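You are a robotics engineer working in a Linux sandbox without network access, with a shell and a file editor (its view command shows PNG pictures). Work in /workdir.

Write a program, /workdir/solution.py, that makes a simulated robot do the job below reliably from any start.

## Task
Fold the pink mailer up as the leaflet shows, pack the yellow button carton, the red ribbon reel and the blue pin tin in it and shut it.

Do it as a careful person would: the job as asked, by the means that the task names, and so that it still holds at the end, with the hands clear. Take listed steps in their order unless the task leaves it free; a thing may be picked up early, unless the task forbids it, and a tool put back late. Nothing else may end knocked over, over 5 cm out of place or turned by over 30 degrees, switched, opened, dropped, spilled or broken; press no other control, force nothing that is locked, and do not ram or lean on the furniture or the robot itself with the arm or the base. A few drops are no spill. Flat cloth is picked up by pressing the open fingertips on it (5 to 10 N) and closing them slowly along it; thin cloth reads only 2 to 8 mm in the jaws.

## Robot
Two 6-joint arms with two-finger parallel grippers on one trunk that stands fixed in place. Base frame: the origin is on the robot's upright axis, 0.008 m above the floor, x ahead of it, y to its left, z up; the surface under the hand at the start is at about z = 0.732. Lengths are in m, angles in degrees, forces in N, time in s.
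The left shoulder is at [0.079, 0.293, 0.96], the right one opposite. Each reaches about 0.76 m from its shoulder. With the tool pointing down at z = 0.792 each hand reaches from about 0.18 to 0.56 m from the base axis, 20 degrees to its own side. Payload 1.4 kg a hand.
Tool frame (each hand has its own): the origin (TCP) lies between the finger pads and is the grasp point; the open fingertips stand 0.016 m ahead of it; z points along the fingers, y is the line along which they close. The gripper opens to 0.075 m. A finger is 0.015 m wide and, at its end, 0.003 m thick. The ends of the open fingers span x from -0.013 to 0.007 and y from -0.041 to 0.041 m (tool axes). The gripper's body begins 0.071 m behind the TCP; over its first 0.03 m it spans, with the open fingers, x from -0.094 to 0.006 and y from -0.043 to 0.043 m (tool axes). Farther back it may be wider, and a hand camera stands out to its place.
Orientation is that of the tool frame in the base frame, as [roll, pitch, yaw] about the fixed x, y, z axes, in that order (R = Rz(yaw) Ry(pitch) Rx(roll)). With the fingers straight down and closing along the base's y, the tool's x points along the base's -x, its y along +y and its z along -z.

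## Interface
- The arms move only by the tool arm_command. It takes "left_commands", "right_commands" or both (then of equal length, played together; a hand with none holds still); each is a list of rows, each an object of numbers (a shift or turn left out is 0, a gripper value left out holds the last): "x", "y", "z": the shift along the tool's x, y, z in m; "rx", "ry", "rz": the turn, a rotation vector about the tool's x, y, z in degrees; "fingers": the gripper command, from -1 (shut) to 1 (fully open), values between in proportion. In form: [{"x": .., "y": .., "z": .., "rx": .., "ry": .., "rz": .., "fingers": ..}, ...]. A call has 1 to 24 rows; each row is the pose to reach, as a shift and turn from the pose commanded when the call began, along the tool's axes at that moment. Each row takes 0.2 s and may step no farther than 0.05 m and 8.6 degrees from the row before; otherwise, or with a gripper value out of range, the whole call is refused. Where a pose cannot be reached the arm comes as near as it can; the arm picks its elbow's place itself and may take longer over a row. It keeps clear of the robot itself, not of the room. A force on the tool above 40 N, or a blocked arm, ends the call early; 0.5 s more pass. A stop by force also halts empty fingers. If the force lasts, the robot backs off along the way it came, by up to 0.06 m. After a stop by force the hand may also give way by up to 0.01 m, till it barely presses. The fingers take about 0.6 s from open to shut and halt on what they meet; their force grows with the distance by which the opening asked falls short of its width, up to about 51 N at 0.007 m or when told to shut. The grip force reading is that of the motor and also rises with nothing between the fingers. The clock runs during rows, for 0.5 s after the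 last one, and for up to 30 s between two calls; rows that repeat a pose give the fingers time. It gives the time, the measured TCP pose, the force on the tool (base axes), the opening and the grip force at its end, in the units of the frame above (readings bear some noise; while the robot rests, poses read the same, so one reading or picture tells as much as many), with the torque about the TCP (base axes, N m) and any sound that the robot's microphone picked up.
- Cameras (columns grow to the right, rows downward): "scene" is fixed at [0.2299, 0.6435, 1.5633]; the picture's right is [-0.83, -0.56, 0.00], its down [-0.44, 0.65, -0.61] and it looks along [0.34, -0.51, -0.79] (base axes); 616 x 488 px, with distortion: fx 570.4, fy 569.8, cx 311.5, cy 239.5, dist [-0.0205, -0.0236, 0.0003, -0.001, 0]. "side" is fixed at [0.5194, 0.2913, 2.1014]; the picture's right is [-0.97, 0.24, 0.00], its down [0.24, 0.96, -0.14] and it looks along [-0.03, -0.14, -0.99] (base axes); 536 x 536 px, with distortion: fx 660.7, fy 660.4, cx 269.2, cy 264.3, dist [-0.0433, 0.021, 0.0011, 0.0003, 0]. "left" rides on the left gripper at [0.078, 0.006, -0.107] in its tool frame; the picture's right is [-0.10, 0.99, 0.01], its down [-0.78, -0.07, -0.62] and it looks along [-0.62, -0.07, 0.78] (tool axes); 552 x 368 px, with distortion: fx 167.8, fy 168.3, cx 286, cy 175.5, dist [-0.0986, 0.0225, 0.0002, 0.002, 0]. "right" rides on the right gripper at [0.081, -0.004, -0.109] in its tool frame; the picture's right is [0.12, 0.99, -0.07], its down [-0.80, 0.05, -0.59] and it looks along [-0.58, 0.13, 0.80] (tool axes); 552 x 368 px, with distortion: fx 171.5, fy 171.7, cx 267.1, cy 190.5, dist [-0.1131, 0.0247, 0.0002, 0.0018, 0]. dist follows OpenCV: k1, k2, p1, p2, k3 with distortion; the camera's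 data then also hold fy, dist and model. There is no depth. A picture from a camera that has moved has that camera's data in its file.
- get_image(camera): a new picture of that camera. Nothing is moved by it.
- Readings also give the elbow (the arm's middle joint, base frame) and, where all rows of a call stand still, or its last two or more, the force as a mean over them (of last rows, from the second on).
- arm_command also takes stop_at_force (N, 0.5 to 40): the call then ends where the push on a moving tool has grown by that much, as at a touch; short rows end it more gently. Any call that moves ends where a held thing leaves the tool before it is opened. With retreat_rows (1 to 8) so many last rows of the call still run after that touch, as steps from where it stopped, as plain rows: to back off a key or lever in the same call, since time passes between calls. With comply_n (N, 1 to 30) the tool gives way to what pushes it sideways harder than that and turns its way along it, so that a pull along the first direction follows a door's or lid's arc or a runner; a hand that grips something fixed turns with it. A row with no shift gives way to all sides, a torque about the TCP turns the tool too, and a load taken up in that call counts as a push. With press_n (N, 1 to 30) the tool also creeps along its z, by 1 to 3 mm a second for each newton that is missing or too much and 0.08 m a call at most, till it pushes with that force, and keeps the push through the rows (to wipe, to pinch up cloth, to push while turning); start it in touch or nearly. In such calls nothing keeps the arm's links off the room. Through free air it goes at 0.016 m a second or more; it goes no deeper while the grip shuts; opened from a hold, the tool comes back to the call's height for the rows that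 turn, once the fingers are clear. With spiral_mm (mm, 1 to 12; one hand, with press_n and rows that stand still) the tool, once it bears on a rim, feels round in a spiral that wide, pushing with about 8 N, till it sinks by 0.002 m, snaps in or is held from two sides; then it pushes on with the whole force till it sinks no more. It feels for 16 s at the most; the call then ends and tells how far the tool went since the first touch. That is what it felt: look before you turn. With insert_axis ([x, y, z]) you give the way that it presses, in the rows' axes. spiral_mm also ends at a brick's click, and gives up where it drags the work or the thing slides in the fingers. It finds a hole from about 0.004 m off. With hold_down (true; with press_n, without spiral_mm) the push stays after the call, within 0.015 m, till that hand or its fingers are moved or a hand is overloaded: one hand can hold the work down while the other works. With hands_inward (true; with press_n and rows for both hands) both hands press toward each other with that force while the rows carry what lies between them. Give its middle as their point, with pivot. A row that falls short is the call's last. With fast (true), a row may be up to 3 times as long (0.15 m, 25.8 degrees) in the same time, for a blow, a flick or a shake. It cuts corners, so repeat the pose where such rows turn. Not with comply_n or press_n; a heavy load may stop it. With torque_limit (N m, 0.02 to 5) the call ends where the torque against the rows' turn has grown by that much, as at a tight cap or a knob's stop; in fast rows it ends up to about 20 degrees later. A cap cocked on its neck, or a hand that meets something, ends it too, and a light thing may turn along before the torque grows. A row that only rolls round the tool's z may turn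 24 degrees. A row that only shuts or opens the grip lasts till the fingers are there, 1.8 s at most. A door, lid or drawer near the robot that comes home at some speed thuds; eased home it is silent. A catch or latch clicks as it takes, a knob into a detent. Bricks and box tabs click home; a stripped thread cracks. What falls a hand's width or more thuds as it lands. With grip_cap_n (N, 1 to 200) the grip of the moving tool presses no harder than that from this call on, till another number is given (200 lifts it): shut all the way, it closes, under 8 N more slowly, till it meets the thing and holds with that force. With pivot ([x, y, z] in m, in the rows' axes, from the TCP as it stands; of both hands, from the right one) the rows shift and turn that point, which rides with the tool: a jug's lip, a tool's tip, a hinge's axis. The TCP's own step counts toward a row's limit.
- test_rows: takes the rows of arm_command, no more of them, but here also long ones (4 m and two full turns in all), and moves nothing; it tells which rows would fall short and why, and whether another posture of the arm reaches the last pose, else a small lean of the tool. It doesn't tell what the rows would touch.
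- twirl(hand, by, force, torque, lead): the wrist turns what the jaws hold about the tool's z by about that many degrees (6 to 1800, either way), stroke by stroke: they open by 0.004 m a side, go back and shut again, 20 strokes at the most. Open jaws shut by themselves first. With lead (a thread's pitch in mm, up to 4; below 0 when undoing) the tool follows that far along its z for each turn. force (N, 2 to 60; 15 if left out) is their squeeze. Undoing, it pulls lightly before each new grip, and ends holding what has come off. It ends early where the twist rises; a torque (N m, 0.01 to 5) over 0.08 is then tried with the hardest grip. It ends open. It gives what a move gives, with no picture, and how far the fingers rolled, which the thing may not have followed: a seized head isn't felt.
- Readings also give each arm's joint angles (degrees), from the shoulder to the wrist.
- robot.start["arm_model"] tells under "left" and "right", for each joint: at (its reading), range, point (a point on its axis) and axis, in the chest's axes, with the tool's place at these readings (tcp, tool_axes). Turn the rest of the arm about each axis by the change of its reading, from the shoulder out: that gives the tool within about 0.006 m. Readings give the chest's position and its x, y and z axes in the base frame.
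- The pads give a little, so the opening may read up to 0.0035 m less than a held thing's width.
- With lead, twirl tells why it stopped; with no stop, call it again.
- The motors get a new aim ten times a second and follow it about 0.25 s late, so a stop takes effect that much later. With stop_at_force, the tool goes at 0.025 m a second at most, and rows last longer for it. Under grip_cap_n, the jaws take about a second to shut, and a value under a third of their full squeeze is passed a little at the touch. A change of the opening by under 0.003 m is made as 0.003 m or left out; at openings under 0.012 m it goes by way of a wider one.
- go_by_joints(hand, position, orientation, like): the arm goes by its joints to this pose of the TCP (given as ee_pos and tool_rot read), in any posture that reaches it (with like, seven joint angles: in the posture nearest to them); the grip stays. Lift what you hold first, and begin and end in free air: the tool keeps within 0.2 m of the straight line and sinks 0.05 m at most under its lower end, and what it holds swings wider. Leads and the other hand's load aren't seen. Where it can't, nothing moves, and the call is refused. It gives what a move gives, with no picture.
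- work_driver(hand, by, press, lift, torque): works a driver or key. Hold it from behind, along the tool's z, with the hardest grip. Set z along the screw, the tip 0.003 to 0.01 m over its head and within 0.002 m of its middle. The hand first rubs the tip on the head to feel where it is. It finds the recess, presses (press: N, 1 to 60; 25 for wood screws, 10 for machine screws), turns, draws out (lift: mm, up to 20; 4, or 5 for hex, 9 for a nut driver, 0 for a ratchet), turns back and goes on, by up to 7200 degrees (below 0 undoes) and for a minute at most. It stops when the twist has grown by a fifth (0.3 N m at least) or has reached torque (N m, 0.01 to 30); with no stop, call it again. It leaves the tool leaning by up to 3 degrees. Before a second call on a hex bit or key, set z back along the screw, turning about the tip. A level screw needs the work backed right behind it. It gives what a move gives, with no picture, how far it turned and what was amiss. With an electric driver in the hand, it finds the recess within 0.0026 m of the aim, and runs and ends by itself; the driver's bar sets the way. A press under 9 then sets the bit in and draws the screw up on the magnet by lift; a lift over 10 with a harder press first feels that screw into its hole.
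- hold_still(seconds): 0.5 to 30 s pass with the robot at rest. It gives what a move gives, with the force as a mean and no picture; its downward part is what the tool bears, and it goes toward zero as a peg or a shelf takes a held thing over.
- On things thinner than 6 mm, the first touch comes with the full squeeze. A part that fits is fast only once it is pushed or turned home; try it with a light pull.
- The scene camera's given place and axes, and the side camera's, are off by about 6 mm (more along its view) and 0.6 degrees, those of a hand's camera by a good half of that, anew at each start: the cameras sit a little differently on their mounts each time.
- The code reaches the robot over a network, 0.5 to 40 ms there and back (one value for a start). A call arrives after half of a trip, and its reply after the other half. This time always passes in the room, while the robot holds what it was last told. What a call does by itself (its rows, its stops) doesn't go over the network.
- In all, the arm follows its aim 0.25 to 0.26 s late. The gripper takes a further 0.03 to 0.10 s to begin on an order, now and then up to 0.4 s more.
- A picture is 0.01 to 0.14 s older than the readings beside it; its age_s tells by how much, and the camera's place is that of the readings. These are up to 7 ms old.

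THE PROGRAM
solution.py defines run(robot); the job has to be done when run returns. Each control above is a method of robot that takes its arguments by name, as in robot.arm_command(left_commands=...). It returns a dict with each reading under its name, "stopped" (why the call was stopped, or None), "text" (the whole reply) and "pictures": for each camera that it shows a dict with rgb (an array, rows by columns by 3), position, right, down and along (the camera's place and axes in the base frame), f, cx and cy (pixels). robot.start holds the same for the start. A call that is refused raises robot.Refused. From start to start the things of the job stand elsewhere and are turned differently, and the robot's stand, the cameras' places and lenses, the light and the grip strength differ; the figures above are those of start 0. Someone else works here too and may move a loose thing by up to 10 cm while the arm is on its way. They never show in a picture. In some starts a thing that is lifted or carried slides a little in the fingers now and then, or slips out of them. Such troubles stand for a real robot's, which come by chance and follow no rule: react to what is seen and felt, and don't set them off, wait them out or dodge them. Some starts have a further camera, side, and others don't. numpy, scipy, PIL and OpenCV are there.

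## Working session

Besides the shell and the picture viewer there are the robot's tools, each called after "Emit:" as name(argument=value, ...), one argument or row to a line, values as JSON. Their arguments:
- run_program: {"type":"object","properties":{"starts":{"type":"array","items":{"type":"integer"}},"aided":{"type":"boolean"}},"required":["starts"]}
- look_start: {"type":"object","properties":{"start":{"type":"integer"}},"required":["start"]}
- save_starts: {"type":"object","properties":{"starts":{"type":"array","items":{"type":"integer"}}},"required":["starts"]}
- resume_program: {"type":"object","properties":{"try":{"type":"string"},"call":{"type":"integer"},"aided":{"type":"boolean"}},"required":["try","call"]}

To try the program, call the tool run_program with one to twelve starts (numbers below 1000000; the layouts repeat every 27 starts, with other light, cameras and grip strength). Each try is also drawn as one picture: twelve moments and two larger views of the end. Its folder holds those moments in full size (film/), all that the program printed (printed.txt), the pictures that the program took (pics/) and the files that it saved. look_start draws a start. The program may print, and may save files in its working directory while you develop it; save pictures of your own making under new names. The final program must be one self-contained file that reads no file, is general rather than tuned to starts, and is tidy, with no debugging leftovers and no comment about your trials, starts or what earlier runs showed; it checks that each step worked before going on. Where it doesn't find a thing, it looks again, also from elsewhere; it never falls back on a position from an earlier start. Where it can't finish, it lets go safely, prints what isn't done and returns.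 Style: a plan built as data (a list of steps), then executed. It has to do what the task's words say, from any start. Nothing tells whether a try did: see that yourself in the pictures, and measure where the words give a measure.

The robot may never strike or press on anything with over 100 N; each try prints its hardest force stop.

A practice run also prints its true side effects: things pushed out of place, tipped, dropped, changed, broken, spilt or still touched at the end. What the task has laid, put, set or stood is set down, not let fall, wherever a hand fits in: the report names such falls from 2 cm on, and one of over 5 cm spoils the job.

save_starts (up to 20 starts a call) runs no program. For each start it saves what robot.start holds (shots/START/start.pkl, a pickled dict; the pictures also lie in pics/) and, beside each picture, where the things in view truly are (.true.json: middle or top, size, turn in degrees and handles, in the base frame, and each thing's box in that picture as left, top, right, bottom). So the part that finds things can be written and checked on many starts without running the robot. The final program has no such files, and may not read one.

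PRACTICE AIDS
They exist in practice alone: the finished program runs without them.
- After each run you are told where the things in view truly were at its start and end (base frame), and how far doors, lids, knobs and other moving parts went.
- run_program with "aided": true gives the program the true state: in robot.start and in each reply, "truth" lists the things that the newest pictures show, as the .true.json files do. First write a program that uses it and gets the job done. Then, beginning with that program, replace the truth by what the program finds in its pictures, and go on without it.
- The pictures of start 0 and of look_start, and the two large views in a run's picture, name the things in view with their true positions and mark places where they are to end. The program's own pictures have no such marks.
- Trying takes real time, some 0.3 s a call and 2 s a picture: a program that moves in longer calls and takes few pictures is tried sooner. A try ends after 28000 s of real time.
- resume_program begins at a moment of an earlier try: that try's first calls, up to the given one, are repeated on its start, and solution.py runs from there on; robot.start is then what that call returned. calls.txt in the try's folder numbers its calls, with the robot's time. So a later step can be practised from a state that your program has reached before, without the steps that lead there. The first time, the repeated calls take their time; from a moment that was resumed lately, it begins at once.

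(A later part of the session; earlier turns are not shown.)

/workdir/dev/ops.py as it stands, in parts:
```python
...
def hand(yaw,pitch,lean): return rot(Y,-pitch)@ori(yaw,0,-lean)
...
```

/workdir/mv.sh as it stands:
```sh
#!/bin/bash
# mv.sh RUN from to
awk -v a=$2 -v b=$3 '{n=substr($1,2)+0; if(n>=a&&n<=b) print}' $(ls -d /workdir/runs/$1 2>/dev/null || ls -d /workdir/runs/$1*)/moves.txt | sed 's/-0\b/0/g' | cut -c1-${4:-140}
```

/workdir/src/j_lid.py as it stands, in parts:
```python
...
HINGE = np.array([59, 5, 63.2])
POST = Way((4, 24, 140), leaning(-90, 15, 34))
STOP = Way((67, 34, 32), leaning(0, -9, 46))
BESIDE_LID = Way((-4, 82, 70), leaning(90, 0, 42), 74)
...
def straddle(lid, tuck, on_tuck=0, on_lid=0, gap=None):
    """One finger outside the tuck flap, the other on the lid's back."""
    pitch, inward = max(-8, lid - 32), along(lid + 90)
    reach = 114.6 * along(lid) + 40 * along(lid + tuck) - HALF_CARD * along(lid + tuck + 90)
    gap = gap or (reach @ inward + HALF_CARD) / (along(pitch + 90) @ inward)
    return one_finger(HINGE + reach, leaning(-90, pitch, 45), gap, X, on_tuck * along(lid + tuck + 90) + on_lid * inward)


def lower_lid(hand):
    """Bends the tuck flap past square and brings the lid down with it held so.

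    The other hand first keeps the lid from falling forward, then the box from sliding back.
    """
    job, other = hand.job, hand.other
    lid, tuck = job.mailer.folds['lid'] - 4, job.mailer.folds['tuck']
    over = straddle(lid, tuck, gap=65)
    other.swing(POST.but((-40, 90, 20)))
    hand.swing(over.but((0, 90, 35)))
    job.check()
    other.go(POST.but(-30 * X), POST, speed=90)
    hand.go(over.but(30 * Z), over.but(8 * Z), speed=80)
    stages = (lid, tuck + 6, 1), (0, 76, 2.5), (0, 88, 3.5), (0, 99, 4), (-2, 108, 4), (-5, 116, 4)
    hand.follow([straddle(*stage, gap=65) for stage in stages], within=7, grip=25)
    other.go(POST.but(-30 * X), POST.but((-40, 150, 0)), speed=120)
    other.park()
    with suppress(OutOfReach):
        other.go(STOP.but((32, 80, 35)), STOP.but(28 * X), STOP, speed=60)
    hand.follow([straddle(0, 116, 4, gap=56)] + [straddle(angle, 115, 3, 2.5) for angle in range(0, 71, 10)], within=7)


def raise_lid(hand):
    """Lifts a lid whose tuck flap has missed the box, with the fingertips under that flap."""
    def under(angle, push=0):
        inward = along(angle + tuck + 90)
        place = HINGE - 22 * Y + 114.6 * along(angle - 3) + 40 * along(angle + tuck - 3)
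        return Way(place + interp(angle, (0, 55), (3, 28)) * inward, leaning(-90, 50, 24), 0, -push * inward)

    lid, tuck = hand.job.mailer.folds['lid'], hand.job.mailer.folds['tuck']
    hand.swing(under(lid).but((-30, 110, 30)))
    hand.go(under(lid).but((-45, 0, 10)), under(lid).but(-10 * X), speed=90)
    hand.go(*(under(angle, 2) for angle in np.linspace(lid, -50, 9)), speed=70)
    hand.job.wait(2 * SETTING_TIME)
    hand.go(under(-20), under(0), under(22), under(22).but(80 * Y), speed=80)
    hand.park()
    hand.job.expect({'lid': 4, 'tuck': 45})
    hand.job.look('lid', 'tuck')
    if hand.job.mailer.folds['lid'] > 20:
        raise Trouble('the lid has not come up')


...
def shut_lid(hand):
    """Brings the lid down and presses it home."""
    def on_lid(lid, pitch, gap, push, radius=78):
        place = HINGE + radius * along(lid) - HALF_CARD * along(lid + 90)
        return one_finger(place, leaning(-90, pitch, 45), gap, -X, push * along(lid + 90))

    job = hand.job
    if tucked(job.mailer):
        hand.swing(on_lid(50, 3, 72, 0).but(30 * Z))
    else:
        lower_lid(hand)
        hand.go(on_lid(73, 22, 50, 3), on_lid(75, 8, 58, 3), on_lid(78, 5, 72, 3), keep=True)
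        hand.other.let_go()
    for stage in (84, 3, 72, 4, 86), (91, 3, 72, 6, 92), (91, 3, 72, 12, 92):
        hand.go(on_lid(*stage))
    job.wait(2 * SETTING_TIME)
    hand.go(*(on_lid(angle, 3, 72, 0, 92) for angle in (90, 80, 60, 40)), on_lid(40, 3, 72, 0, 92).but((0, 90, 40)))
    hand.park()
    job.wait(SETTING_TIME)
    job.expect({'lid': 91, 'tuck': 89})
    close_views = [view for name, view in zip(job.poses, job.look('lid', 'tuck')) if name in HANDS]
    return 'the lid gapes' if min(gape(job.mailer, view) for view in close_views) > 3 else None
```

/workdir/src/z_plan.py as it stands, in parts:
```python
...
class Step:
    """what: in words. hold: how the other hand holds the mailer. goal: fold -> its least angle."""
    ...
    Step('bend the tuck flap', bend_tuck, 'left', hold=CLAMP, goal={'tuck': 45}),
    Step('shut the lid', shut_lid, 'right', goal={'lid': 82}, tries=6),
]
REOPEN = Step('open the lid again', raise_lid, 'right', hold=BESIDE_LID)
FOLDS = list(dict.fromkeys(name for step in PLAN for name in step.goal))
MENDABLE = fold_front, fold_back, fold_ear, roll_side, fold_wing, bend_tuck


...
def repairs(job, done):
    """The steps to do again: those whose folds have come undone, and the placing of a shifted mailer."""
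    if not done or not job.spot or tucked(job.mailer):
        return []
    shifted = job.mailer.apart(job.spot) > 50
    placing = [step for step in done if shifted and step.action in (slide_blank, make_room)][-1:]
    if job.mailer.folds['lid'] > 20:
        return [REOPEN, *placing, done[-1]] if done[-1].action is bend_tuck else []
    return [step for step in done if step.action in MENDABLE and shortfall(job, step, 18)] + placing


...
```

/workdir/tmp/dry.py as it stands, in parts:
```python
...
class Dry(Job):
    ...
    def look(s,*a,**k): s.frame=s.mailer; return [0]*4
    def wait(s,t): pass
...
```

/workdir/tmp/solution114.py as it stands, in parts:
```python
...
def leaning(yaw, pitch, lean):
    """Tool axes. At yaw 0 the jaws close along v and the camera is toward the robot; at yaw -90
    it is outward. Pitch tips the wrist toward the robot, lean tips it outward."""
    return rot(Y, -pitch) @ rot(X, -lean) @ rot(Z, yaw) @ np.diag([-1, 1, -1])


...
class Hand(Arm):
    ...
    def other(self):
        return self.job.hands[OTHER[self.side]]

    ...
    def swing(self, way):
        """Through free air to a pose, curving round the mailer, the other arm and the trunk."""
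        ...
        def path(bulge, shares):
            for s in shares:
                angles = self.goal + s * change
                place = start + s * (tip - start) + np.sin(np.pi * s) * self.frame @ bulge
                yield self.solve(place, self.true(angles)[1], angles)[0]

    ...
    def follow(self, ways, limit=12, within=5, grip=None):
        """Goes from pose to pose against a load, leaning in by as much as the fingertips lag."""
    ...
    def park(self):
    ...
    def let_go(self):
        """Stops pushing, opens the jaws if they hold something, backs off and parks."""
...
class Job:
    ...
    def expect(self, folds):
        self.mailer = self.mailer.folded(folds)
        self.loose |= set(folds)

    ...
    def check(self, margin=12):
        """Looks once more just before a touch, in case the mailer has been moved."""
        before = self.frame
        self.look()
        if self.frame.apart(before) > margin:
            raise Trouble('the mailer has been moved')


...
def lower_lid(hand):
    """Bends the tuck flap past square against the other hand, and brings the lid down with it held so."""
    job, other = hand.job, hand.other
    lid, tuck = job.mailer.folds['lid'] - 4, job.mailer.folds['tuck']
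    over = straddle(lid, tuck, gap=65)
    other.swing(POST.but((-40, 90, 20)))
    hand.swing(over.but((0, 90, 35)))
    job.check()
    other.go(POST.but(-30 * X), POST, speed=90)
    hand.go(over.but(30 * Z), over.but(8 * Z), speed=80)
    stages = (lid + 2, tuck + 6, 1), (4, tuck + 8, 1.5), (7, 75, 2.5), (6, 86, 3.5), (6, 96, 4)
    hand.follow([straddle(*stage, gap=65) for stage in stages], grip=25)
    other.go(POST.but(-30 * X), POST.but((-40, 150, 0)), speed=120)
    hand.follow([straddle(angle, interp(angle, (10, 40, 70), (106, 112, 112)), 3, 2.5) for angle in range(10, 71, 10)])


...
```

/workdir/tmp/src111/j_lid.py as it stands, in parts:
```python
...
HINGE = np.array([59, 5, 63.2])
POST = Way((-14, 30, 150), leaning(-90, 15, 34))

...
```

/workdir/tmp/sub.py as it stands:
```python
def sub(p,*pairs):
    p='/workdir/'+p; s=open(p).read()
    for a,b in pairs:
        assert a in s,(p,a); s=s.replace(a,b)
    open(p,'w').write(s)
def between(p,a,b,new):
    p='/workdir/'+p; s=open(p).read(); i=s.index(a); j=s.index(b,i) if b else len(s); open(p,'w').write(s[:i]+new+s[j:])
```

```bash
cd /workdir && cat tmp/dry.py && grep -n "FOR_PACKING" -B3 -A3 src/i_packing.py src/h_walls.py src/g_survey.py | head -40; for r in runs/114_start*; do grep -h "\[26\]" $r/log.txt | cut -c1-60; done
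```

```text
import sys,time,pickle,traceback; sys.path[:0]=['/workdir/src','/workdir/tmp']
from lib import load
from z_plan import *
st,T=load(7)
W={}; FOOT=[]
def note(k,v,lim):
    if v<lim:
        fr=[f for f in traceback.extract_stack() if '/src/' in f.filename and f.filename.split('/')[-1][0] in 'ghij']; k+=f'@{fr[-1].lineno}' if fr else ''
        W[k]=min(W.get(k,999),round(v))
def balls(r): return np.vstack([np.c_[r[:,:3]*s+r[:,3:6]*(1-s),r[:,6]] for s in np.linspace(0,1,6)])
def reach(s,tip,axes,q):
    q,m=s.solve(tip,axes,q); p,R,_,_=s.true(q); lim=''.join(str(j+1) for j in range(6) if abs(q[j]-s.limits[:,j]).min()<6.1)
    note(f'{s.side[0]}J{lim}',-norm(turn(R@axes.T)),-8); note('MISS',-m,-7); return q
Hand.reach=reach
import j_lid; j_lid.gape=lambda *a:0
class Dry(Job):
    def play(s,tracks,grip=None):
        for h,tr in tracks.items():
            B=balls(h.other.rods(h.other.goal,h.other.gap)); L=s.mailer.balls(); L=L[L[:,2]>815]
            for k,(q,g,l) in list(enumerate(tr))[::-2]:
                r=h.rods(q,g); rc=h.rods(q+l,g); note(h.side[0]+'T',clearance(rc,TRUNK),15); note('arms',clearance(r,B),8); note('armsC',clearance(rc,B),8); len(L) and [note(h.side[0]+'Lid'+n,clearance(x,L),10) for n,x in (('Cam',r[:2]),('Body',r[2:7]),('Arm',r[-4:]))]; note(h.side[0]+'Z',(np.minimum(r[:6,2],r[:6,5])-r[:6,6]).min()-740,5)
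                b=balls(r); b[:,:3]=(b[:,:3]-s.frame.origin)@rot(Z,s.frame.yaw); FOOT.append(b)
            h.rows(tr); h.readings=h.goal; h.width=max(h.gap,2.4)
    def look(s,*a,**k): s.frame=s.mailer; return [0]*4
    def wait(s,t): pass
class R: start=st
def dry(x,y,yaw,steps,folds={},feet=None):
    j=Dry(R); j.mailer=j.frame=Mailer(np.array([x,y,740.]),yaw).folded(folds); out=[]
    for h in j.hands.values(): h.errors['tilt']*=0; h.park()
    for i in steps:
        W.clear(); FOOT.clear(); s=PLAN[i]
        if s.action in (make_room,pack): continue
        try: attempt(j,s)
        except Trouble as e: W[str(e)]=0
        if s.action is lift_front: j.expect({'front':17})
        if s.action is fold_ear: j.expect({s.details[0]:71})
        if W: out.append(f'{i}:'+','.join(f'{k}{v:+}' for k,v in W.items()))
        if feet is not None: feet[i]=np.vstack(FOOT)
    return ' '.join(out)
if __name__=='__main__':
    from multiprocessing import Pool
    a,b=map(int,sys.argv[1:3]); P=list(eval(sys.argv[3])); F={} if a<12 else {k:90 for k in BLANK.names[1:] if k not in('lid','tuck','left wing','right wing')}
    print({i:PLAN[i].action.__name__ for i in range(a,b)})
    def f(p): return dry(*p,range(a,b),F)
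    if len(sys.argv)>4:
        feet={}; dry(*P[0],range(a,b),F,feet); ims=[]
        for i,B in feet.items():
            im=np.zeros((220,260,3),np.uint8); px=lambda u,v:(int(130-v/3),int(125-u/3))
            for top,c in((130,(90,60,0)),(82,(0,140,255)),(30,(0,0,255))):
                for u,v,w,r in B[B[:,2]-B[:,3]<top]: cv2.circle(im,px(u,v),int(r/3+.5),c,-1)
            for p in BLANK.point[BLANK.cut]: cv2.circle(im,px(*p[:2]),0,(255,255,255))
            lo=B[B[:,2]-B[:,3]<82]; k=(lo[:,1]+lo[:,3]).argmax(); l2=B[B[:,2]-B[:,3]<30]
            cv2.putText(im,f'{i} {PLAN[i].action.__name__} v{lo[k,1]+lo[k,3]:.0f}@{lo[k,0]:.0f} {(l2[:,1]-l2[:,3]).min() if len(l2) else 0:.0f}',(2,12),0,.42,(0,255,255)); ims.append(im)
        ims+=[0*im]*(-len(ims)%5); cv2.imwrite('tmp/a.png',np.vstack([np.hstack(ims[i:i+5]) for i in range(0,len(ims),5)]))
    else:
        for p,r in zip(P,Pool(2).map(f,P)): print(p,r)
src/g_survey.py-140-FOR_EARS = Needs(370, 90, [(245, 180, 65), (-35, 230, 72), (85, 230, 72)])
src/g_survey.py-141-FOR_SIDE_WALL = {'right': Needs(376, 100, [(-12, -235, 40), (-59, 200, 70)]),
src/g_survey.py-142-                 'left': Needs(376, 130, [(-90, 310, 65), (20, 310, 65), (-59, -170, 30)])}
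src/g_survey.py:143:FOR_PACKING = Needs(376, 20, [(-45, -80, 65), (45, -80, 70), (0, 200, 80), (150, 110, 50),
src/g_survey.py-144-                              *((u, -160, 20) for u in (110, 160, 210, 260))])
src/g_survey.py-145-
src/g_survey.py-146-
#1199 912s [26] bend_tuck left ok 392,100,3 tuck=60
#1216 885s [26] bend_tuck left ok 385,66,2 tuck=58
#1222 951s [26] bend_tuck left ok 393,12,-3 tuck=59
#1150 875s [26] bend_tuck left ok 397,15,-3 tuck=58
#1170 878s [26] bend_tuck left ok 384,101,2 tuck=59
#1186 904s [26] bend_tuck left ok 390,7,-3 tuck=58
#1146 843s [26] bend_tuck left ok 386,55,2 tuck=58
#1158 893s [26] bend_tuck left ok 394,27,1 tuck=58
#1216 919s [26] bend_tuck left ok 388,65,1 tuck=58
#1206 896s [26] bend_tuck left ok 386,14,-8 tuck=60
#1243 946s [26] bend_tuck left ok 417,150,5 tuck=60
#1184 900s [26] bend_tuck left ok 400,55,1 tuck=59
```

```bash
cd /workdir && python3 - <<'E'
import sys; sys.path[:0]=['tmp']
from sub import *
sub('src/j_lid.py',
("POST = Way((4, 24, 140), leaning(-90, 15, 34))","POST = Way((-14, 30, 150), leaning(-90, 15, 34))"),
("STOP = Way((67, 34, 32), leaning(0, -9, 46))","STOP = Way((67, 42, 32), leaning(0, -9, 48))"),
("""    stages = (lid, tuck + 6, 1), (0, 76, 2.5), (0, 88, 3.5), (0, 99, 4), (-2, 108, 4), (-5, 116, 4)
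    hand.follow([straddle(*stage, gap=65) for stage in stages], within=7, grip=25)
""","""    stages = (lid + 2, tuck + 6, 1), (4, tuck + 8, 1.5), (7, 75, 2.5), (6, 86, 3.5), (6, 96, 4)
    hand.follow([straddle(*stage, gap=65) for stage in stages], grip=25)
"""),
("""    other.park()
    with suppress(OutOfReach):
""","""    other.park()
    job.expect({'lid': 12, 'tuck': 96})
    job.look()
    with suppress(OutOfReach):
"""),
("""    hand.follow([straddle(0, 116, 4, gap=56)] + [straddle(angle, 115, 3, 2.5) for angle in range(0, 71, 10)], within=7)
""","""    hand.follow([straddle(angle, interp(angle, (10, 40), (106, 114)), 3, 2.5) for angle in range(10, 71, 10)])
"""))
E
OMP_NUM_THREADS=1 python3 tmp/dry.py 26 28 "[(385,100,3),(393,12,-3),(417,150,5),(386,14,-8),(400,55,1),(420,60,-5)]"
```

```text
{26: 'bend_tuck', 27: 'shut_lid'}
(385, 100, 3) 27:lLidCam@87+3,rLidBody@88+10,rLidBody@134-3,lLidCam@135+6,rLidBody@137+4,rLidBody@139+8
(393, 12, -3) 27:rLidArm@20+9,lLidCam@87+3,rLidBody@88+10,rLidBody@134-3,lLidCam@135+6,rLidBody@137+4,rLidBody@139+8
(417, 150, 5) 27:rJ@76-10,rJ@79-16,rJ@81-12,lLidCam@87+3,rLidBody@88+10,rLidBody@134-3,lLidCam@135+6,rLidBody@137+4,rLidBody@139+8
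(386, 14, -8) 27:lLidCam@87+3,rLidBody@88+10,rLidBody@134-3,lLidCam@135+6,rLidBody@137+4,rLidBody@139+8
(400, 55, 1) 27:rLidArm@20+8,lLidCam@87+3,rLidBody@88+10,rLidBody@134-3,lLidCam@135+6,rLidBody@137+4,rLidBody@139+8
(420, 60, -5) 27:lLidCam@87+3,rLidBody@88+10,rLidBody@134-3,lLidCam@135+6,rLidBody@137+4,rLidBody@139+8
```

Emit:
resume_program(
  try="114_start37",
  call=1023,
  aided=true,
)

```text
start 37: the program ran to its end; ended at 1123 s after 429 calls; force stops 0; side effects: none; picture: runs/127_start37/film.png
truly, at the start (base frame, m): pink mailer middle [0.402, 0.138, 0.749], turned -104.0 degrees; yellow button carton middle [0.51, -0.096, 0.764], turned 128.0 degrees; pink mailer inside top [0.406, 0.137, 0.75], turned -104.0 degrees; red ribbon reel middle [0.338, -0.173, 0.764], turned 88.0 degrees; blue pin tin middle [0.409, -0.143, 0.764], turned 123.0 degrees; pink mailer front wall middle [0.314, 0.16, 0.749], turned to 0.0 degrees (shut 90.0, open 0.0); pink mailer right front ear middle [0.288, 0.047, 0.749], turned to -0.0 degrees (shut 90.0, open 0.0); pink mailer right outer wall middle [0.372, 0.017, 0.749], turned to -0.0 degrees (shut 90.0, open 0.0); pink mailer right wall top middle [0.364, -0.017, 0.749], turned to 0.0 degrees (shut 90.0, open 0.0); pink mailer left front ear middle [0.343, 0.272, 0.749], turned to -0.0 degrees (shut 90.0, open 0.0); pink mailer right inner wall middle [0.355, -0.05, 0.749], turned to 0.0 degrees (shut 90.0, open 0.0); pink mailer back wall middle [0.49, 0.116, 0.749], turned to -0.0 degrees (shut 90.0, open 0.0); pink mailer left outer wall middle [0.432, 0.259, 0.749], turned to -0.0 degrees (shut 90.0, open 0.0); pink mailer right back ear middle [0.461, 0.004, 0.749],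 turned to 0.0 degrees (shut 90.0, open 0.0); pink mailer left wall top middle [0.441, 0.293, 0.749], turned to 0.0 degrees (shut 90.0, open 0.0); pink mailer left back ear middle [0.517, 0.229, 0.749], turned to 0.0 degrees (shut 90.0, open 0.0)
truly, at the end (base frame, m): pink mailer middle [0.419, 0.12, 0.749], turned -83.0 degrees; yellow button carton middle [0.43, 0.064, 0.758], turned 3.0 degrees; pink mailer inside top [0.423, 0.12, 0.75], turned -83.0 degrees; red ribbon reel middle [0.432, 0.175, 0.758], turned 53.0 degrees; blue pin tin middle [0.396, 0.125, 0.758], turned 96.0 degrees; pink mailer left lid wing middle [0.405, 0.201, 0.825], turned to 89.9 degrees (shut 90.0, open 0.0); pink mailer left wall top middle [0.408, 0.209, 0.811], turned to 92.5 degrees (shut 90.0, open 0.0); pink mailer right lid wing middle [0.425, 0.038, 0.825], turned to 89.3 degrees (shut 90.0, open 0.0); pink mailer right wall top middle [0.43, 0.03, 0.811], turned to 93.0 degrees (shut 90.0, open 0.0); pink mailer left outer wall middle [0.407, 0.213, 0.78], turned to 89.6 degrees (shut 90.0, open 0.0); notions board middle [0.421, -0.147, 0.752], turned -62.0 degrees; pink mailer left inner wall middle [0.408, 0.206, 0.78], turned to 86.8 degrees (shut 90.0, open 0.0); pink mailer right outer wall middle [0.43, 0.027, 0.78], turned to 89.6 degrees (shut 90.0, open 0.0); pink mailer right inner wall middle [0.429, 0.034, 0.78], turned to 86.4 degrees (shut 90.0, open 0.0); pink mailer lid middle [0.429, 0.121, 0.844], turned to 54.5 degrees (shut 90.0, open 0.0); pink mailer tuck flap middle [0.355, 0.112, 0.87], turned to 47.8 degrees (shut 90.0, open 0.0)
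truly, parts that move: pink mailer front wall turns from 90 (shut) to 0 (open) degrees: 0 at the start, 0 to 91.2 on the way, 90.9 at the end; pink mailer right front ear turns from 90 (shut) to 0 (open) degrees: -0 at the start, -0 to 89.5 on the way, 89.5 at the end; pink mailer right outer wall turns from 90 (shut) to 0 (open) degrees: -0 at the start, -0 to 89.6 on the way, 89.6 at the end; pink mailer right wall top turns from 90 (shut) to 0 (open) degrees: 0 at the start, 0 to 93.1 on the way, 93 at the end; pink mailer left front ear turns from 90 (shut) to 0 (open) degrees: -0 at the start, -0 to 89.5 on the way, 89.5 at the end; pink mailer right inner wall turns from 90 (shut) to 0 (open) degrees: 0 at the start, 0 to 86.4 on the way, 86.4 at the end; pink mailer back wall turns from 90 (shut) to 0 (open) degrees: -0 at the start, -0 to 91.2 on the way, 91.2 at the end; pink mailer left outer wall turns from 90 (shut) to 0 (open) degrees: -0 at the start, -0 to 90.4 on the way, 89.6 at the end
shut the lid: the lid gapes
shut the lid: the lid gapes
```

```bash
cd /workdir && cat runs/127_start37/log.txt | cut -c1-160; ./mv.sh 127 1170 1500 | grep -E "lower_lid|shut_lid:1[23]"
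```

```text
#1015 768s resumed 22 762.9 0.0,0.0,0.0,0.0,0.0,0.0
#1019 768s [22] pack right ok 382,104,3
#1023 768s [23] pack right ok 382,104,3
#1041 788s   look q0.86 0.8,2.7,0.3
#1082 814s   look q0.86 0.1,2.9,-0.7
#1082 814s [24] fold_wing right ok 381,105,3 Rwing=89
#1092 820s   look q0.89 1.4,2.1,-0.5
#1149 854s [25] fold_wing left ok 380,102,3 Lwing=90
#1166 881s [26] bend_tuck left ok 384,101,2 tuck=59
#1176 888s   look q0.82 2.2,2.0,-0.4
#1216 912s   look q0.70 0.1,-1.3,-0.4 tuck 95/82
#1268 962s   look q0.86 -1.4,1.8,-0.4 Lwing 96/90 Rwing 98/89
#1268 962s [27] shut_lid right FAIL the lid gapes 389,105,5 lid=54 tuck=48
#1272 962s   look q0.87 -1.0,1.8,-0.4 Lwing 102/90 Rwing 102/89
#1278 969s   look q0.89 -2.7,1.4,-0.6 Lwing 102/90 Rwing 101/89
#1288 972s   look q0.85 -3.5,-0.2,0.5 Lwing 102/90 Rwing 100/89
#1305 1001s   look q0.81 1.7,2.9,0.2
#1305 1001s [] raise_lid right ok 392,105,4 lid=-9
#1315 1008s   look q0.83 2.6,2.4,0.4
#1350 1044s [26] bend_tuck left ok 392,101,4 lid=-3 tuck=59
#1360 1051s   look q0.82 2.4,2.7,0.0
#1440 1122s   look q0.87 -1.5,1.1,0.4 Lwing 99/90 Rwing 98/89
#1440 1122s [27] shut_lid right FAIL the lid gapes 414,108,7 lid=54 tuck=48
#1444 1122s   look q0.87 -1.3,1.1,0.4 Lwing 103/90 Rwing 100/89
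#1444 1122s GAVE UP
#1444 1122s end real 746 cpu 28
#1178 lower_lid:75 l -54,121,169 e0,1,-1 f0,-2,1 g0 c-2,-2,0,0 
#1180 lower_lid:76 r 64,93,233 e0,-2,1 f0,1,0 g65 c-2,-2,0,0 
#1186 lower_lid:78 l -16,31,148 e-2,1,-2 f0,0,0 g0 c-1,0,0,1 
#1188 lower_lid:79 r 64,4,210 e0,-1,5 f0,0,-1 g65 c-1,0,0,1 
#1190 lower_lid:81 r 58,4,191 e1,-1,-1 f0,0,-1 g65 c-1,0,0,1 lid=2 tuck=63
#1192 lower_lid:81 r 45,8,184 e-1,3,-4 f0,1,-1 g65 c-1,-1,0,0 lid=7 tuck=69
#1194 lower_lid:81 r 43,8,179 e5,3,0 f-1,0,-2 g65 c-1,-1,0,0 tuck=75
#1196 lower_lid:81 r 43,8,179 e5,3,0 f-1,-1,-2 g65 c-1,-1,0,0 
#1198 lower_lid:81 r 40,6,179 e2,1,-1 f-1,0,-2 g65 c-1,-1,0,0 
#1200 lower_lid:81 r 36,4,173 e-3,-1,-4 f-1,0,-2 g65 c-1,-1,0,0 tuck=83
#1202 lower_lid:81 r 35,4,172 e-4,-1,-5 f0,0,-1 g65 c-1,-1,0,0 tuck=86
#1204 lower_lid:81 r 36,7,172 e-3,2,-5 f0,0,-1 g65 c-1,-1,0,0 
#1206 lower_lid:81 r 37,8,173 e-3,3,-4 f0,0,-1 g65 c-1,-1,0,0 
#1208 lower_lid:81 r 38,8,175 e-1,3,-2 f0,-1,-2 g65 c-1,0,0,0 tuck=83
#1210 lower_lid:82 l -54,182,149 e0,2,-1 f0,0,0 g0 c-1,0,0,0 
#1212 lower_lid:83 l 0,191,129 e0,1,-1 f0,0,1 g0 c-1,0,0,0 
#1218 lower_lid:87 l 66,43,33 e-1,1,1 f0,0,0 g0 c0,1,0,0 
#1220 lower_lid:88 r 8,2,173 e-12,-3,-2 f0,1,-1 g42 c-3,1,0,1 lid=13 tuck=78
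#1222 lower_lid:88 r 17,3,179 e-4,-2,5 f0,0,-2 g42 c-3,1,0,1 lid=9 tuck=74
#1224 lower_lid:88 r 17,4,174 e-4,-1,0 f-1,1,-1 g42 c-3,1,0,1 tuck=81
#1226 lower_lid:88 r 7,5,164 e4,0,2 f-1,0,-2 g46 c-3,1,0,1 lid=15 tuck=87
#1228 lower_lid:88 r -9,5,153 e3,0,4 f0,0,-3 g49 c-3,1,0,1 lid=24
#1230 lower_lid:88 r -9,5,153 e3,0,4 f0,0,-3 g49 c-3,1,0,1 
#1232 lower_lid:88 r -30,5,129 e-3,0,-7 f1,1,-1 g49 c-3,1,0,1 lid=41
#1234 lower_lid:88 r -28,6,130 e-2,1,-5 f0,2,-1 g49 c-3,1,0,1 
#1236 lower_lid:88 r -28,6,132 e-1,1,-4 f0,2,0 g49 c-3,1,0,1 
#1238 lower_lid:88 r -38,6,122 e0,1,2 f2,0,-2 g49 c-3,1,0,1 lid=47
#1240 lower_lid:88 r -43,6,106 e3,1,4 f2,-1,-3 g49 c0,2,0,1 lid=56
#1242 lower_lid:88 r -44,5,104 e2,0,2 f2,-1,-3 g49 c0,2,0,1 
#1244 lower_lid:88 r -49,6,82 e2,1,-1 f1,1,-3 g49 c4,3,0,1 lid=69 tuck=80
#1246 shut_lid:134 r -45,-1,84 e8,-6,6 f-2,0,-1 g73 c4,3,0,1 tuck=59
#1248 shut_lid:135 l 68,42,31 e1,0,-1 f0,0,0 g0 c4,3,0,1 
#1250 shut_lid:135 l 77,80,116 e5,1,2 f-1,0,-1 g0 c1,3,0,3 
#1252 shut_lid:135 l -2,190,129 e-2,0,-1 f0,-1,0 g0 c1,3,0,3 
#1254 shut_lid:137 r -64,3,67 e-2,-2,-4 f-1,3,-1 g73 c1,3,0,3 lid=86 tuck=54
#1256 shut_lid:137 r -63,2,64 e6,-3,3 f-1,2,-5 g73 c1,3,0,3 tuck=50
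#1258 shut_lid:137 r -63,3,61 e6,-2,0 f-1,2,-10 g73 c1,3,0,3 tuck=46
#1261 shut_lid:139 r -35,94,171 e0,-1,-1 f0,1,1 g72 c1,3,0,3 lid=54 tuck=48
#1362 lower_lid:75 l -54,122,169 e0,2,-1 f0,-1,0 g0 c-3,-2,0,0 
#1364 lower_lid:76 r 66,93,234 e1,-2,2 f0,1,-1 g65 c-3,-2,0,0 
#1370 lower_lid:78 l -16,31,149 e-2,1,-1 f0,-1,0 g0 c-1,0,0,0 
#1372 lower_lid:79 r 64,3,210 e-1,-2,6 f1,0,-1 g65 c-1,0,0,0 
#1374 lower_lid:81 r 57,5,190 e-1,0,-2 f0,1,-1 g65 c-1,0,0,0 lid=5
#1376 lower_lid:81 r 48,4,187 e2,-1,0 f0,1,-1 g65 c-1,0,0,0 lid=8
#1378 lower_lid:81 r 39,7,177 e1,2,-2 f-1,1,-2 g65 c4,-1,0,-3 lid=13 tuck=71
#1380 lower_lid:81 r 38,8,172 e-1,3,-1 f0,1,-3 g65 c4,-1,0,-3 tuck=76
#1382 lower_lid:81 r 39,9,171 e0,4,6 f2,-1,-6 g65 c4,-1,0,-3 
#1384 lower_lid:81 r 38,3,162 e-1,-2,-4 f1,0,-3 g65 c5,-1,0,-4 lid=16 tuck=91
#1386 lower_lid:82 l -53,181,149 e1,1,-1 f-1,0,1 g0 c6,-1,0,-4 lid=18 tuck=99
#1388 lower_lid:83 l 1,190,130 e1,0,0 f0,0,0 g0 c6,-1,0,-4 
#1394 lower_lid:87 l 68,41,37 e1,-1,5 f0,-1,-1 g0 c1,0,0,0 tuck=97
#1396 lower_lid:88 r 4,2,150 e-19,-3,-7 f1,1,-2 g46 c2,0,0,1 lid=28 tuck=85
#1398 lower_lid:88 r 10,5,151 e-14,0,-6 f2,1,-2 g42 c4,-2,0,2 tuck=90
#1400 lower_lid:88 r 20,5,157 e-3,0,0 f2,0,-2 g42 c5,-2,0,2 lid=20
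#1402 lower_lid:88 r 13,7,145 e3,2,1 f2,0,-3 g46 c5,-2,0,2 lid=28 tuck=98
#1404 lower_lid:88 r 2,7,132 e3,2,0 f3,-1,-3 g46 c5,-2,0,2 lid=38 tuck=104
#1406 lower_lid:88 r -8,6,117 e3,1,-2 f3,-1,-2 g46 c9,0,0,4 lid=49 tuck=101
#1408 lower_lid:88 r -16,6,107 e4,1,1 f3,-1,-2 g45 c11,2,0,5 lid=57 tuck=96
#1410 lower_lid:88 r -22,5,96 e3,0,4 f3,-1,-3 g45 c12,5,0,5 lid=64
#1412 lower_lid:88 r -22,4,96 e4,-1,4 f3,-1,-3 g45 c12,5,0,5 
#1414 lower_lid:88 r -24,4,94 e2,-1,3 f3,-1,-3 g45 c12,5,0,5 tuck=92
#1416 lower_lid:88 r -28,2,77 e1,-3,1 f3,-1,-1 g45 c15,7,0,6 lid=72
#1418 shut_lid:134 r -50,4,77 e3,-1,0 f-1,0,-1 g72 c14,6,0,7 lid=79 tuck=60
#1420 shut_lid:135 l 75,40,34 e0,0,-1 f0,0,0 g0 c14,6,0,7 
#1422 shut_lid:135 l 80,80,119 e1,2,2 f-1,-1,0 g0 c12,6,0,7 
#1424 shut_lid:135 l -1,190,130 e-1,0,0 f0,-1,0 g0 c12,6,0,7 
#1426 shut_lid:137 r -65,6,68 e-3,1,-4 f-1,1,-2 g72 c12,6,0,7 lid=86 tuck=54
#1428 shut_lid:137 r -62,2,65 e7,-3,4 f-1,1,-6 g72 c12,6,0,7 tuck=50
#1430 shut_lid:137 r -63,3,61 e5,-2,-1 f-2,2,-10 g72 c12,6,0,7 tuck=44
#1433 shut_lid:139 r -34,95,171 e1,0,-1 f0,0,1 g72 c12,6,0,7 lid=54 tuck=48
```

```bash
cd /workdir && sed -n 1,75p src/c_mailer.py; ls runs/127_start37/pics | tail -3; cat tmp/pv.py
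```

```text
from b_arm import *


# ---------------------------------------------------------------- the mailer

HALF_CARD = 1.5
ROLLED = 90, 93, 87     # the three creases of a finished side wall


def side_folds(side):
    return [f'{side} {part}' for part in ('outer', 'top', 'inner')]


def die_cut():
    """name -> (parent, point on the crease, crease axis, outline), all on the flat blank."""
    def both(half):
        return half + [(u, -v) for u, v in reversed(half)]

    panels = {
        'base': (None, 0 * X, Z, both([(-59, 93.3), (59, 93.3)])),
        'front': ('base', -59 * X, Y,
                  both([(-59, 90), (-121.3, 90), (-121.3, 10.5), (-113.8, 7.5), (-110.6, 1)])),
        'back': ('base', 59 * X, -Y, both([(59, 90), (122.2, 90)])),
        'lid': ('back', 122.2 * X, -Y, both([(122.2, 82), (236.8, 82)])),
        'tuck': ('lid', 236.8 * X, -Y,
                 both([(236.8, 77), (273, 76.6), (282.5, 73.3), (289.8, 66.5), (293.2, 57)]))}
    for side, sign in zip(HANDS, (1, -1)):
        for name, parent, outline in (
                ('front ear', 'front', [(-62.5, 90), (-62.5, 139.5), (-66, 143), (-103.6, 143),
                                        (-117.7, 118), (-119.3, 90)]),
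                ('back ear', 'back', [(62.5, 90), (62.5, 139.5), (66, 143), (104.5, 143),
                                      (118.5, 118), (120.3, 90)]),
                ('outer', 'base', [(-60.5, 93.3), (-60.5, 156.4), (60.5, 156.4), (60.5, 93.3)]),
                ('top', f'{side} outer', [(-56, 156.4), (-56, 163), (56, 163), (56, 156.4)]),
                ('inner', f'{side} top', [(-56, 163), (-53.4, 222.7), (53.4, 222.7), (56, 163)]),
                ('wing', 'lid', [(125, 82), (127, 92), (133.5, 103.3), (147, 118), (172.6, 134.6),
                                 (211.6, 134.6), (229.8, 82)])):
            panels[f'{side} {name}'] = (parent, sign * outline[0][1] * Y, sign * X,
                                        [(u, sign * v) for u, v in outline])
    return panels


class Blank:
    """The panels' shapes: which panel lies where, points along their edges and inside them."""

    def __init__(self):
        panels = die_cut()
        self.names = list(panels)
        self.creases = [(self.names.index(parent), point, axis)
                        for parent, point, axis, _ in panels.values() if parent]
        self.carries = np.eye(len(panels), dtype=bool)
        for i, (parent, _, _) in enumerate(self.creases, 1):
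            self.carries[:, i] |= self.carries[:, parent]
        self.chart = np.full((1280, 1280), 255, np.uint8)
        edges = []
        for i, (_, _, _, outline) in enumerate(panels.values()):
            cv2.fillPoly(self.chart, [np.int32(np.round(2 * np.array(outline))) + 640], i)
            corners = np.c_[outline, np.zeros(len(outline))]
            sides = np.roll(corners, -1, 0) - corners
            up = unit(cross(corners, sides).sum(0))
            for corner, side in zip(corners, sides):
                count = int(norm(side) / 4)
                edges += [(i, corner + (k + .5) / count * side, cross(unit(side), up))
                          for k in range(count)]
        panel, point, normal = map(np.array, zip(*edges))
        plain = (abs(point[:, 1]) < 222) | (abs(abs(point[:, 0]) - 31) > 15)
        self.panel, self.point, self.normal = panel[plain], point[plain], normal[plain]
        self.cut = self.panel_at(self.point + 1.5 * self.normal) == 255
        grid = np.array(list(product(range(-110, 290, 20), range(-210, 220, 20), [0.])))
        self.inside = grid[self.panel_at(grid) < 255]

    def panel_at(self, points):
        cells = np.clip(2 * points[..., :2] + 640.5, 0, 1279).astype(int)
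        return self.chart[cells[..., 1], cells[..., 0]]

1505_left.png
1506_side.json
1506_side.png
"""pv.py run:n:cam ... -> tmp/a.png (plain pictures)"""
import sys; sys.path[:0]=['/workdir/tmp']
from lk import *
ims=[]
for a in sys.argv[1:]:
    run,n,cam=a.split(':'); d=min(looks(run),key=lambda d:abs(d['n']-int(n)))
    for v in views(run,d):
        if v.name==cam:
            im=v.picture['rgb'][...,::-1]
            if cam not in HANDS:
                x,y=np.clip(v.project(d['after'].origin+(40,-80,30))-(165,110),0,np.array(im.shape[1::-1])-(330,220)).astype(int); im=im[y:y+220,x:x+330]
            ims.append(cv2.resize(im,(480,320),interpolation=cv2.INTER_CUBIC))
while len(ims)%3: ims.append(0*ims[0])
cv2.imwrite('tmp/a.png',np.vstack([np.hstack(ims[i:i+3]) for i in range(0,len(ims),3)]))
```

```bash
cd /workdir && cp src/j_lid.py tmp/j_lid_127.py && python3 - <<'E'
import sys,re; sys.path[:0]=['tmp']
from sub import *
s=open('src/j_lid.py').read()
a=s.index('def lower_lid'); b=s.index('def raise_lid')
s=s[:a]+'''def crease_tuck(hand):
    """Squeezes the tuck flap nearly flat against the lid, so that it springs back no farther than square.

    Till it is past square its edge slides down the other hand, which keeps the lid from falling forward.
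    """
    job, other = hand.job, hand.other
    lid, tuck = job.mailer.folds['lid'] - 4, job.mailer.folds['tuck']
    over = straddle(lid, tuck, gap=65)
    other.swing(POST.but((-40, 90, 20)))
    hand.swing(over.but((0, 90, 35)))
    job.check()
    other.go(POST.but(-30 * X), POST, speed=90)
    hand.go(over.but(30 * Z), over.but(8 * Z), speed=80)
    stages = (lid + 2, tuck + 6, 1), (4, tuck + 8, 1.5), (7, 75, 2.5), (6, 86, 3.5), (6, 96, 4), (3, 108, 4)
    hand.follow([straddle(*stage, gap=65) for stage in stages], within=7, grip=25)
    other.go(POST.but(-30 * X), POST.but((-40, 150, 0)), speed=120)
    hand.follow([straddle(0, 120, 4, gap=50)] + [straddle(0, angle, 4, 3) for angle in (132, 146, 160)], within=7)
    job.wait(2 * SETTING_TIME)
    free = straddle(0, 80, gap=65)
    hand.go(straddle(0, 135, 2, 2), straddle(0, 110, gap=52), free, free.but((0, 90, 35)), speed=70)
    other.park()
    hand.park()
    job.expect({'lid': 0, 'tuck': 93})
    job.look('lid', 'tuck')


def lower_lid(hand):
    """Brings the lid down with the tuck flap held in, so that it passes behind the front wall."""
    lid, tuck = hand.job.mailer.folds['lid'], hand.job.mailer.folds['tuck']
    over = straddle(lid, tuck, gap=56)
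    hand.swing(over.but((0, 90, 45)))
    hand.job.check()
    hand.go(over.but(30 * Z), over.but(8 * Z), speed=80)
    hand.follow([straddle(lid, 112, 1.2, gap=52)] + [straddle(angle, 116, 1.5, 2) for angle in range(10, 71, 10)], grip=25)


'''+s[b:]
s=s.replace("STOP = Way((67, 42, 32), leaning(0, -9, 48))\n","").replace("        hand.other.let_go()\n","")
open('src/j_lid.py','w').write(s)
sub('src/z_plan.py',
("""    Step('shut the lid',""","""    Step('crease the tuck flap', crease_tuck, 'right', goal={'tuck': 78}),
    Step('shut the lid',"""),
("""        return [REOPEN, *placing, done[-1]] if done[-1].action is bend_tuck else []""",
"""        tuck_steps = [step for step in done if 'tuck' in step.goal]
        return [REOPEN, *placing, *tuck_steps] if tuck_steps else []"""),
("fold_wing, bend_tuck\n","fold_wing, bend_tuck, crease_tuck\n"))
sub('src/g_survey.py',(" (150, 110, 50),",""))
E
OMP_NUM_THREADS=1 python3 tmp/dry.py 26 29 "[(385,100,3),(393,12,-3),(417,150,5),(386,14,-8)]"; ./stub.sh "'114',tries=1"
```

```text
{26: 'bend_tuck', 27: 'crease_tuck', 28: 'shut_lid'}
(385, 100, 3) 27:rLidBody@82+0 28:rLidBody@99+7
(393, 12, -3) 27:rLidArm@20+9,rLidBody@82+0 28:rLidBody@99+7
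(417, 150, 5) 27:rJ@75-10,rJ@78-16,rJ@80-12,rLidBody@82-6,rJ@85-8,rLidBody@85+8 28:rJ@98-9,rLidBody@99+7
(386, 14, -8) 27:rLidBody@82+0 28:rLidBody@99+7
```

Emit:
resume_program(
  try="114_start37",
  call=1023,
  aided=true,
)

```text
start 37: the program ran to its end; ended at 1101 s after 455 calls; force stops 0; side effects: none; picture: runs/128_start37/film.png
truly, at the start (base frame, m): pink mailer middle [0.402, 0.138, 0.749], turned -104.0 degrees; yellow button carton middle [0.51, -0.096, 0.764], turned 128.0 degrees; pink mailer inside top [0.406, 0.137, 0.75], turned -104.0 degrees; red ribbon reel middle [0.338, -0.173, 0.764], turned 88.0 degrees; blue pin tin middle [0.409, -0.143, 0.764], turned 123.0 degrees; pink mailer front wall middle [0.314, 0.16, 0.749], turned to 0.0 degrees (shut 90.0, open 0.0); pink mailer right front ear middle [0.288, 0.047, 0.749], turned to -0.0 degrees (shut 90.0, open 0.0); pink mailer right outer wall middle [0.372, 0.017, 0.749], turned to -0.0 degrees (shut 90.0, open 0.0); pink mailer right wall top middle [0.364, -0.017, 0.749], turned to 0.0 degrees (shut 90.0, open 0.0); pink mailer left front ear middle [0.343, 0.272, 0.749], turned to -0.0 degrees (shut 90.0, open 0.0); pink mailer right inner wall middle [0.355, -0.05, 0.749], turned to 0.0 degrees (shut 90.0, open 0.0); pink mailer back wall middle [0.49, 0.116, 0.749], turned to -0.0 degrees (shut 90.0, open 0.0); pink mailer left outer wall middle [0.432, 0.259, 0.749], turned to -0.0 degrees (shut 90.0, open 0.0); pink mailer right back ear middle [0.461, 0.004, 0.749], turned to 0.0 degrees (shut 90.0, open 0.0); pink mailer left wall top middle [0.441, 0.293, 0.749], turned to 0.0 degrees (shut 90.0, open 0.0); pink mailer left back ear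 middle [0.517, 0.229, 0.749], turned to 0.0 degrees (shut 90.0, open 0.0)
truly, at the end (base frame, m): pink mailer middle [0.367, 0.004, 0.749], turned -162.0 degrees; yellow button carton middle [0.313, -0.036, 0.758], turned -72.0 degrees; pink mailer inside top [0.368, 0.0, 0.75], turned -162.0 degrees; red ribbon reel middle [0.422, -0.008, 0.758], turned -24.0 degrees; blue pin tin middle [0.36, -0.029, 0.758], turned 50.0 degrees; pink mailer right lid wing middle [0.296, -0.045, 0.864], turned to 89.5 degrees (shut 90.0, open 0.0); pink mailer left lid wing middle [0.452, 0.005, 0.864], turned to 90.5 degrees (shut 90.0, open 0.0); pink mailer left wall top middle [0.452, 0.032, 0.811], turned to 92.6 degrees (shut 90.0, open 0.0); pink mailer right wall top middle [0.281, -0.024, 0.811], turned to 93.0 degrees (shut 90.0, open 0.0); pink mailer left outer wall middle [0.456, 0.033, 0.78], turned to 89.6 degrees (shut 90.0, open 0.0); pink mailer right outer wall middle [0.277, -0.025, 0.78], turned to 89.6 degrees (shut 90.0, open 0.0); pink mailer left inner wall middle [0.449, 0.03, 0.78], turned to 86.8 degrees (shut 90.0, open 0.0); pink mailer right inner wall middle [0.284, -0.022, 0.78], turned to 86.4 degrees (shut 90.0, open 0.0); pink mailer tuck flap middle [0.37, -0.008, 0.913], turned to 103.4 degrees (shut 90.0, open 0.0); pink mailer lid middle [0.381, -0.042, 0.868], turned to 10.5 degrees (shut 90.0, open 0.0); pink mailer front wall middle [0.348, 0.06, 0.78], turned to 89.7 degrees (shut 90.0, open 0.0)
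truly, parts that move: pink mailer front wall turns from 90 (shut) to 0 (open) degrees: 0 at the start, 0 to 91.2 on the way, 89.7 at the end; pink mailer right front ear turns from 90 (shut) to 0 (open) degrees: -0 at the start, -0 to 89.5 on the way, 89.5 at the end; pink mailer right outer wall turns from 90 (shut) to 0 (open) degrees: -0 at the start, -0 to 89.6 on the way, 89.6 at the end; pink mailer right wall top turns from 90 (shut) to 0 (open) degrees: 0 at the start, 0 to 93.1 on the way, 93 at the end; pink mailer left front ear turns from 90 (shut) to 0 (open) degrees: -0 at the start, -0 to 89.5 on the way, 89.5 at the end; pink mailer right inner wall turns from 90 (shut) to 0 (open) degrees: 0 at the start, 0 to 86.4 on the way, 86.4 at the end; pink mailer back wall turns from 90 (shut) to 0 (open) degrees: -0 at the start, -0 to 91.2 on the way, 90.1 at the end; pink mailer left outer wall turns from 90 (shut) to 0 (open) degrees: -0 at the start, -0 to 89.6 on the way, 89.6 at the end
shut the lid: the right hand is caught on something
shut the lid: the mailer is not in sight
shut the lid: the mailer is not in sight
shut the lid: the mailer is not in sight
shut the lid: the mailer is not in sight
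move the box between the arms: the mailer has been moved
move the box between the arms: right hand would fall short: row 3, 4, 5, 6 (row 3: the arm would meet the robot's body; short by 0.017 m and 0.0 degrees; no clear posture reaches the last pose from here; it does with the tool turned by [4.0, 12.0, 8.0] degrees about the base axes)
move the box between the arms: right hand would fall short: row 3, 4, 5, 6 (row 3: the arm would meet the robot's body; short by 0.017 m and 0.0 degrees; no clear posture reaches the last pose from here; it does with the tool turned by [4.0, 12.0, 8.0] degrees about the base axes)
move the box between the arms: right hand would fall short: row 2, 3, 4, 5, 6 (row 2: the arm would meet the robot's body; short by 0.003 m and 0.0 degrees; no clear posture reaches the last pose from here; it does with the tool turned by [4.0, 12.0, 8.0] degrees about the base axes)
```

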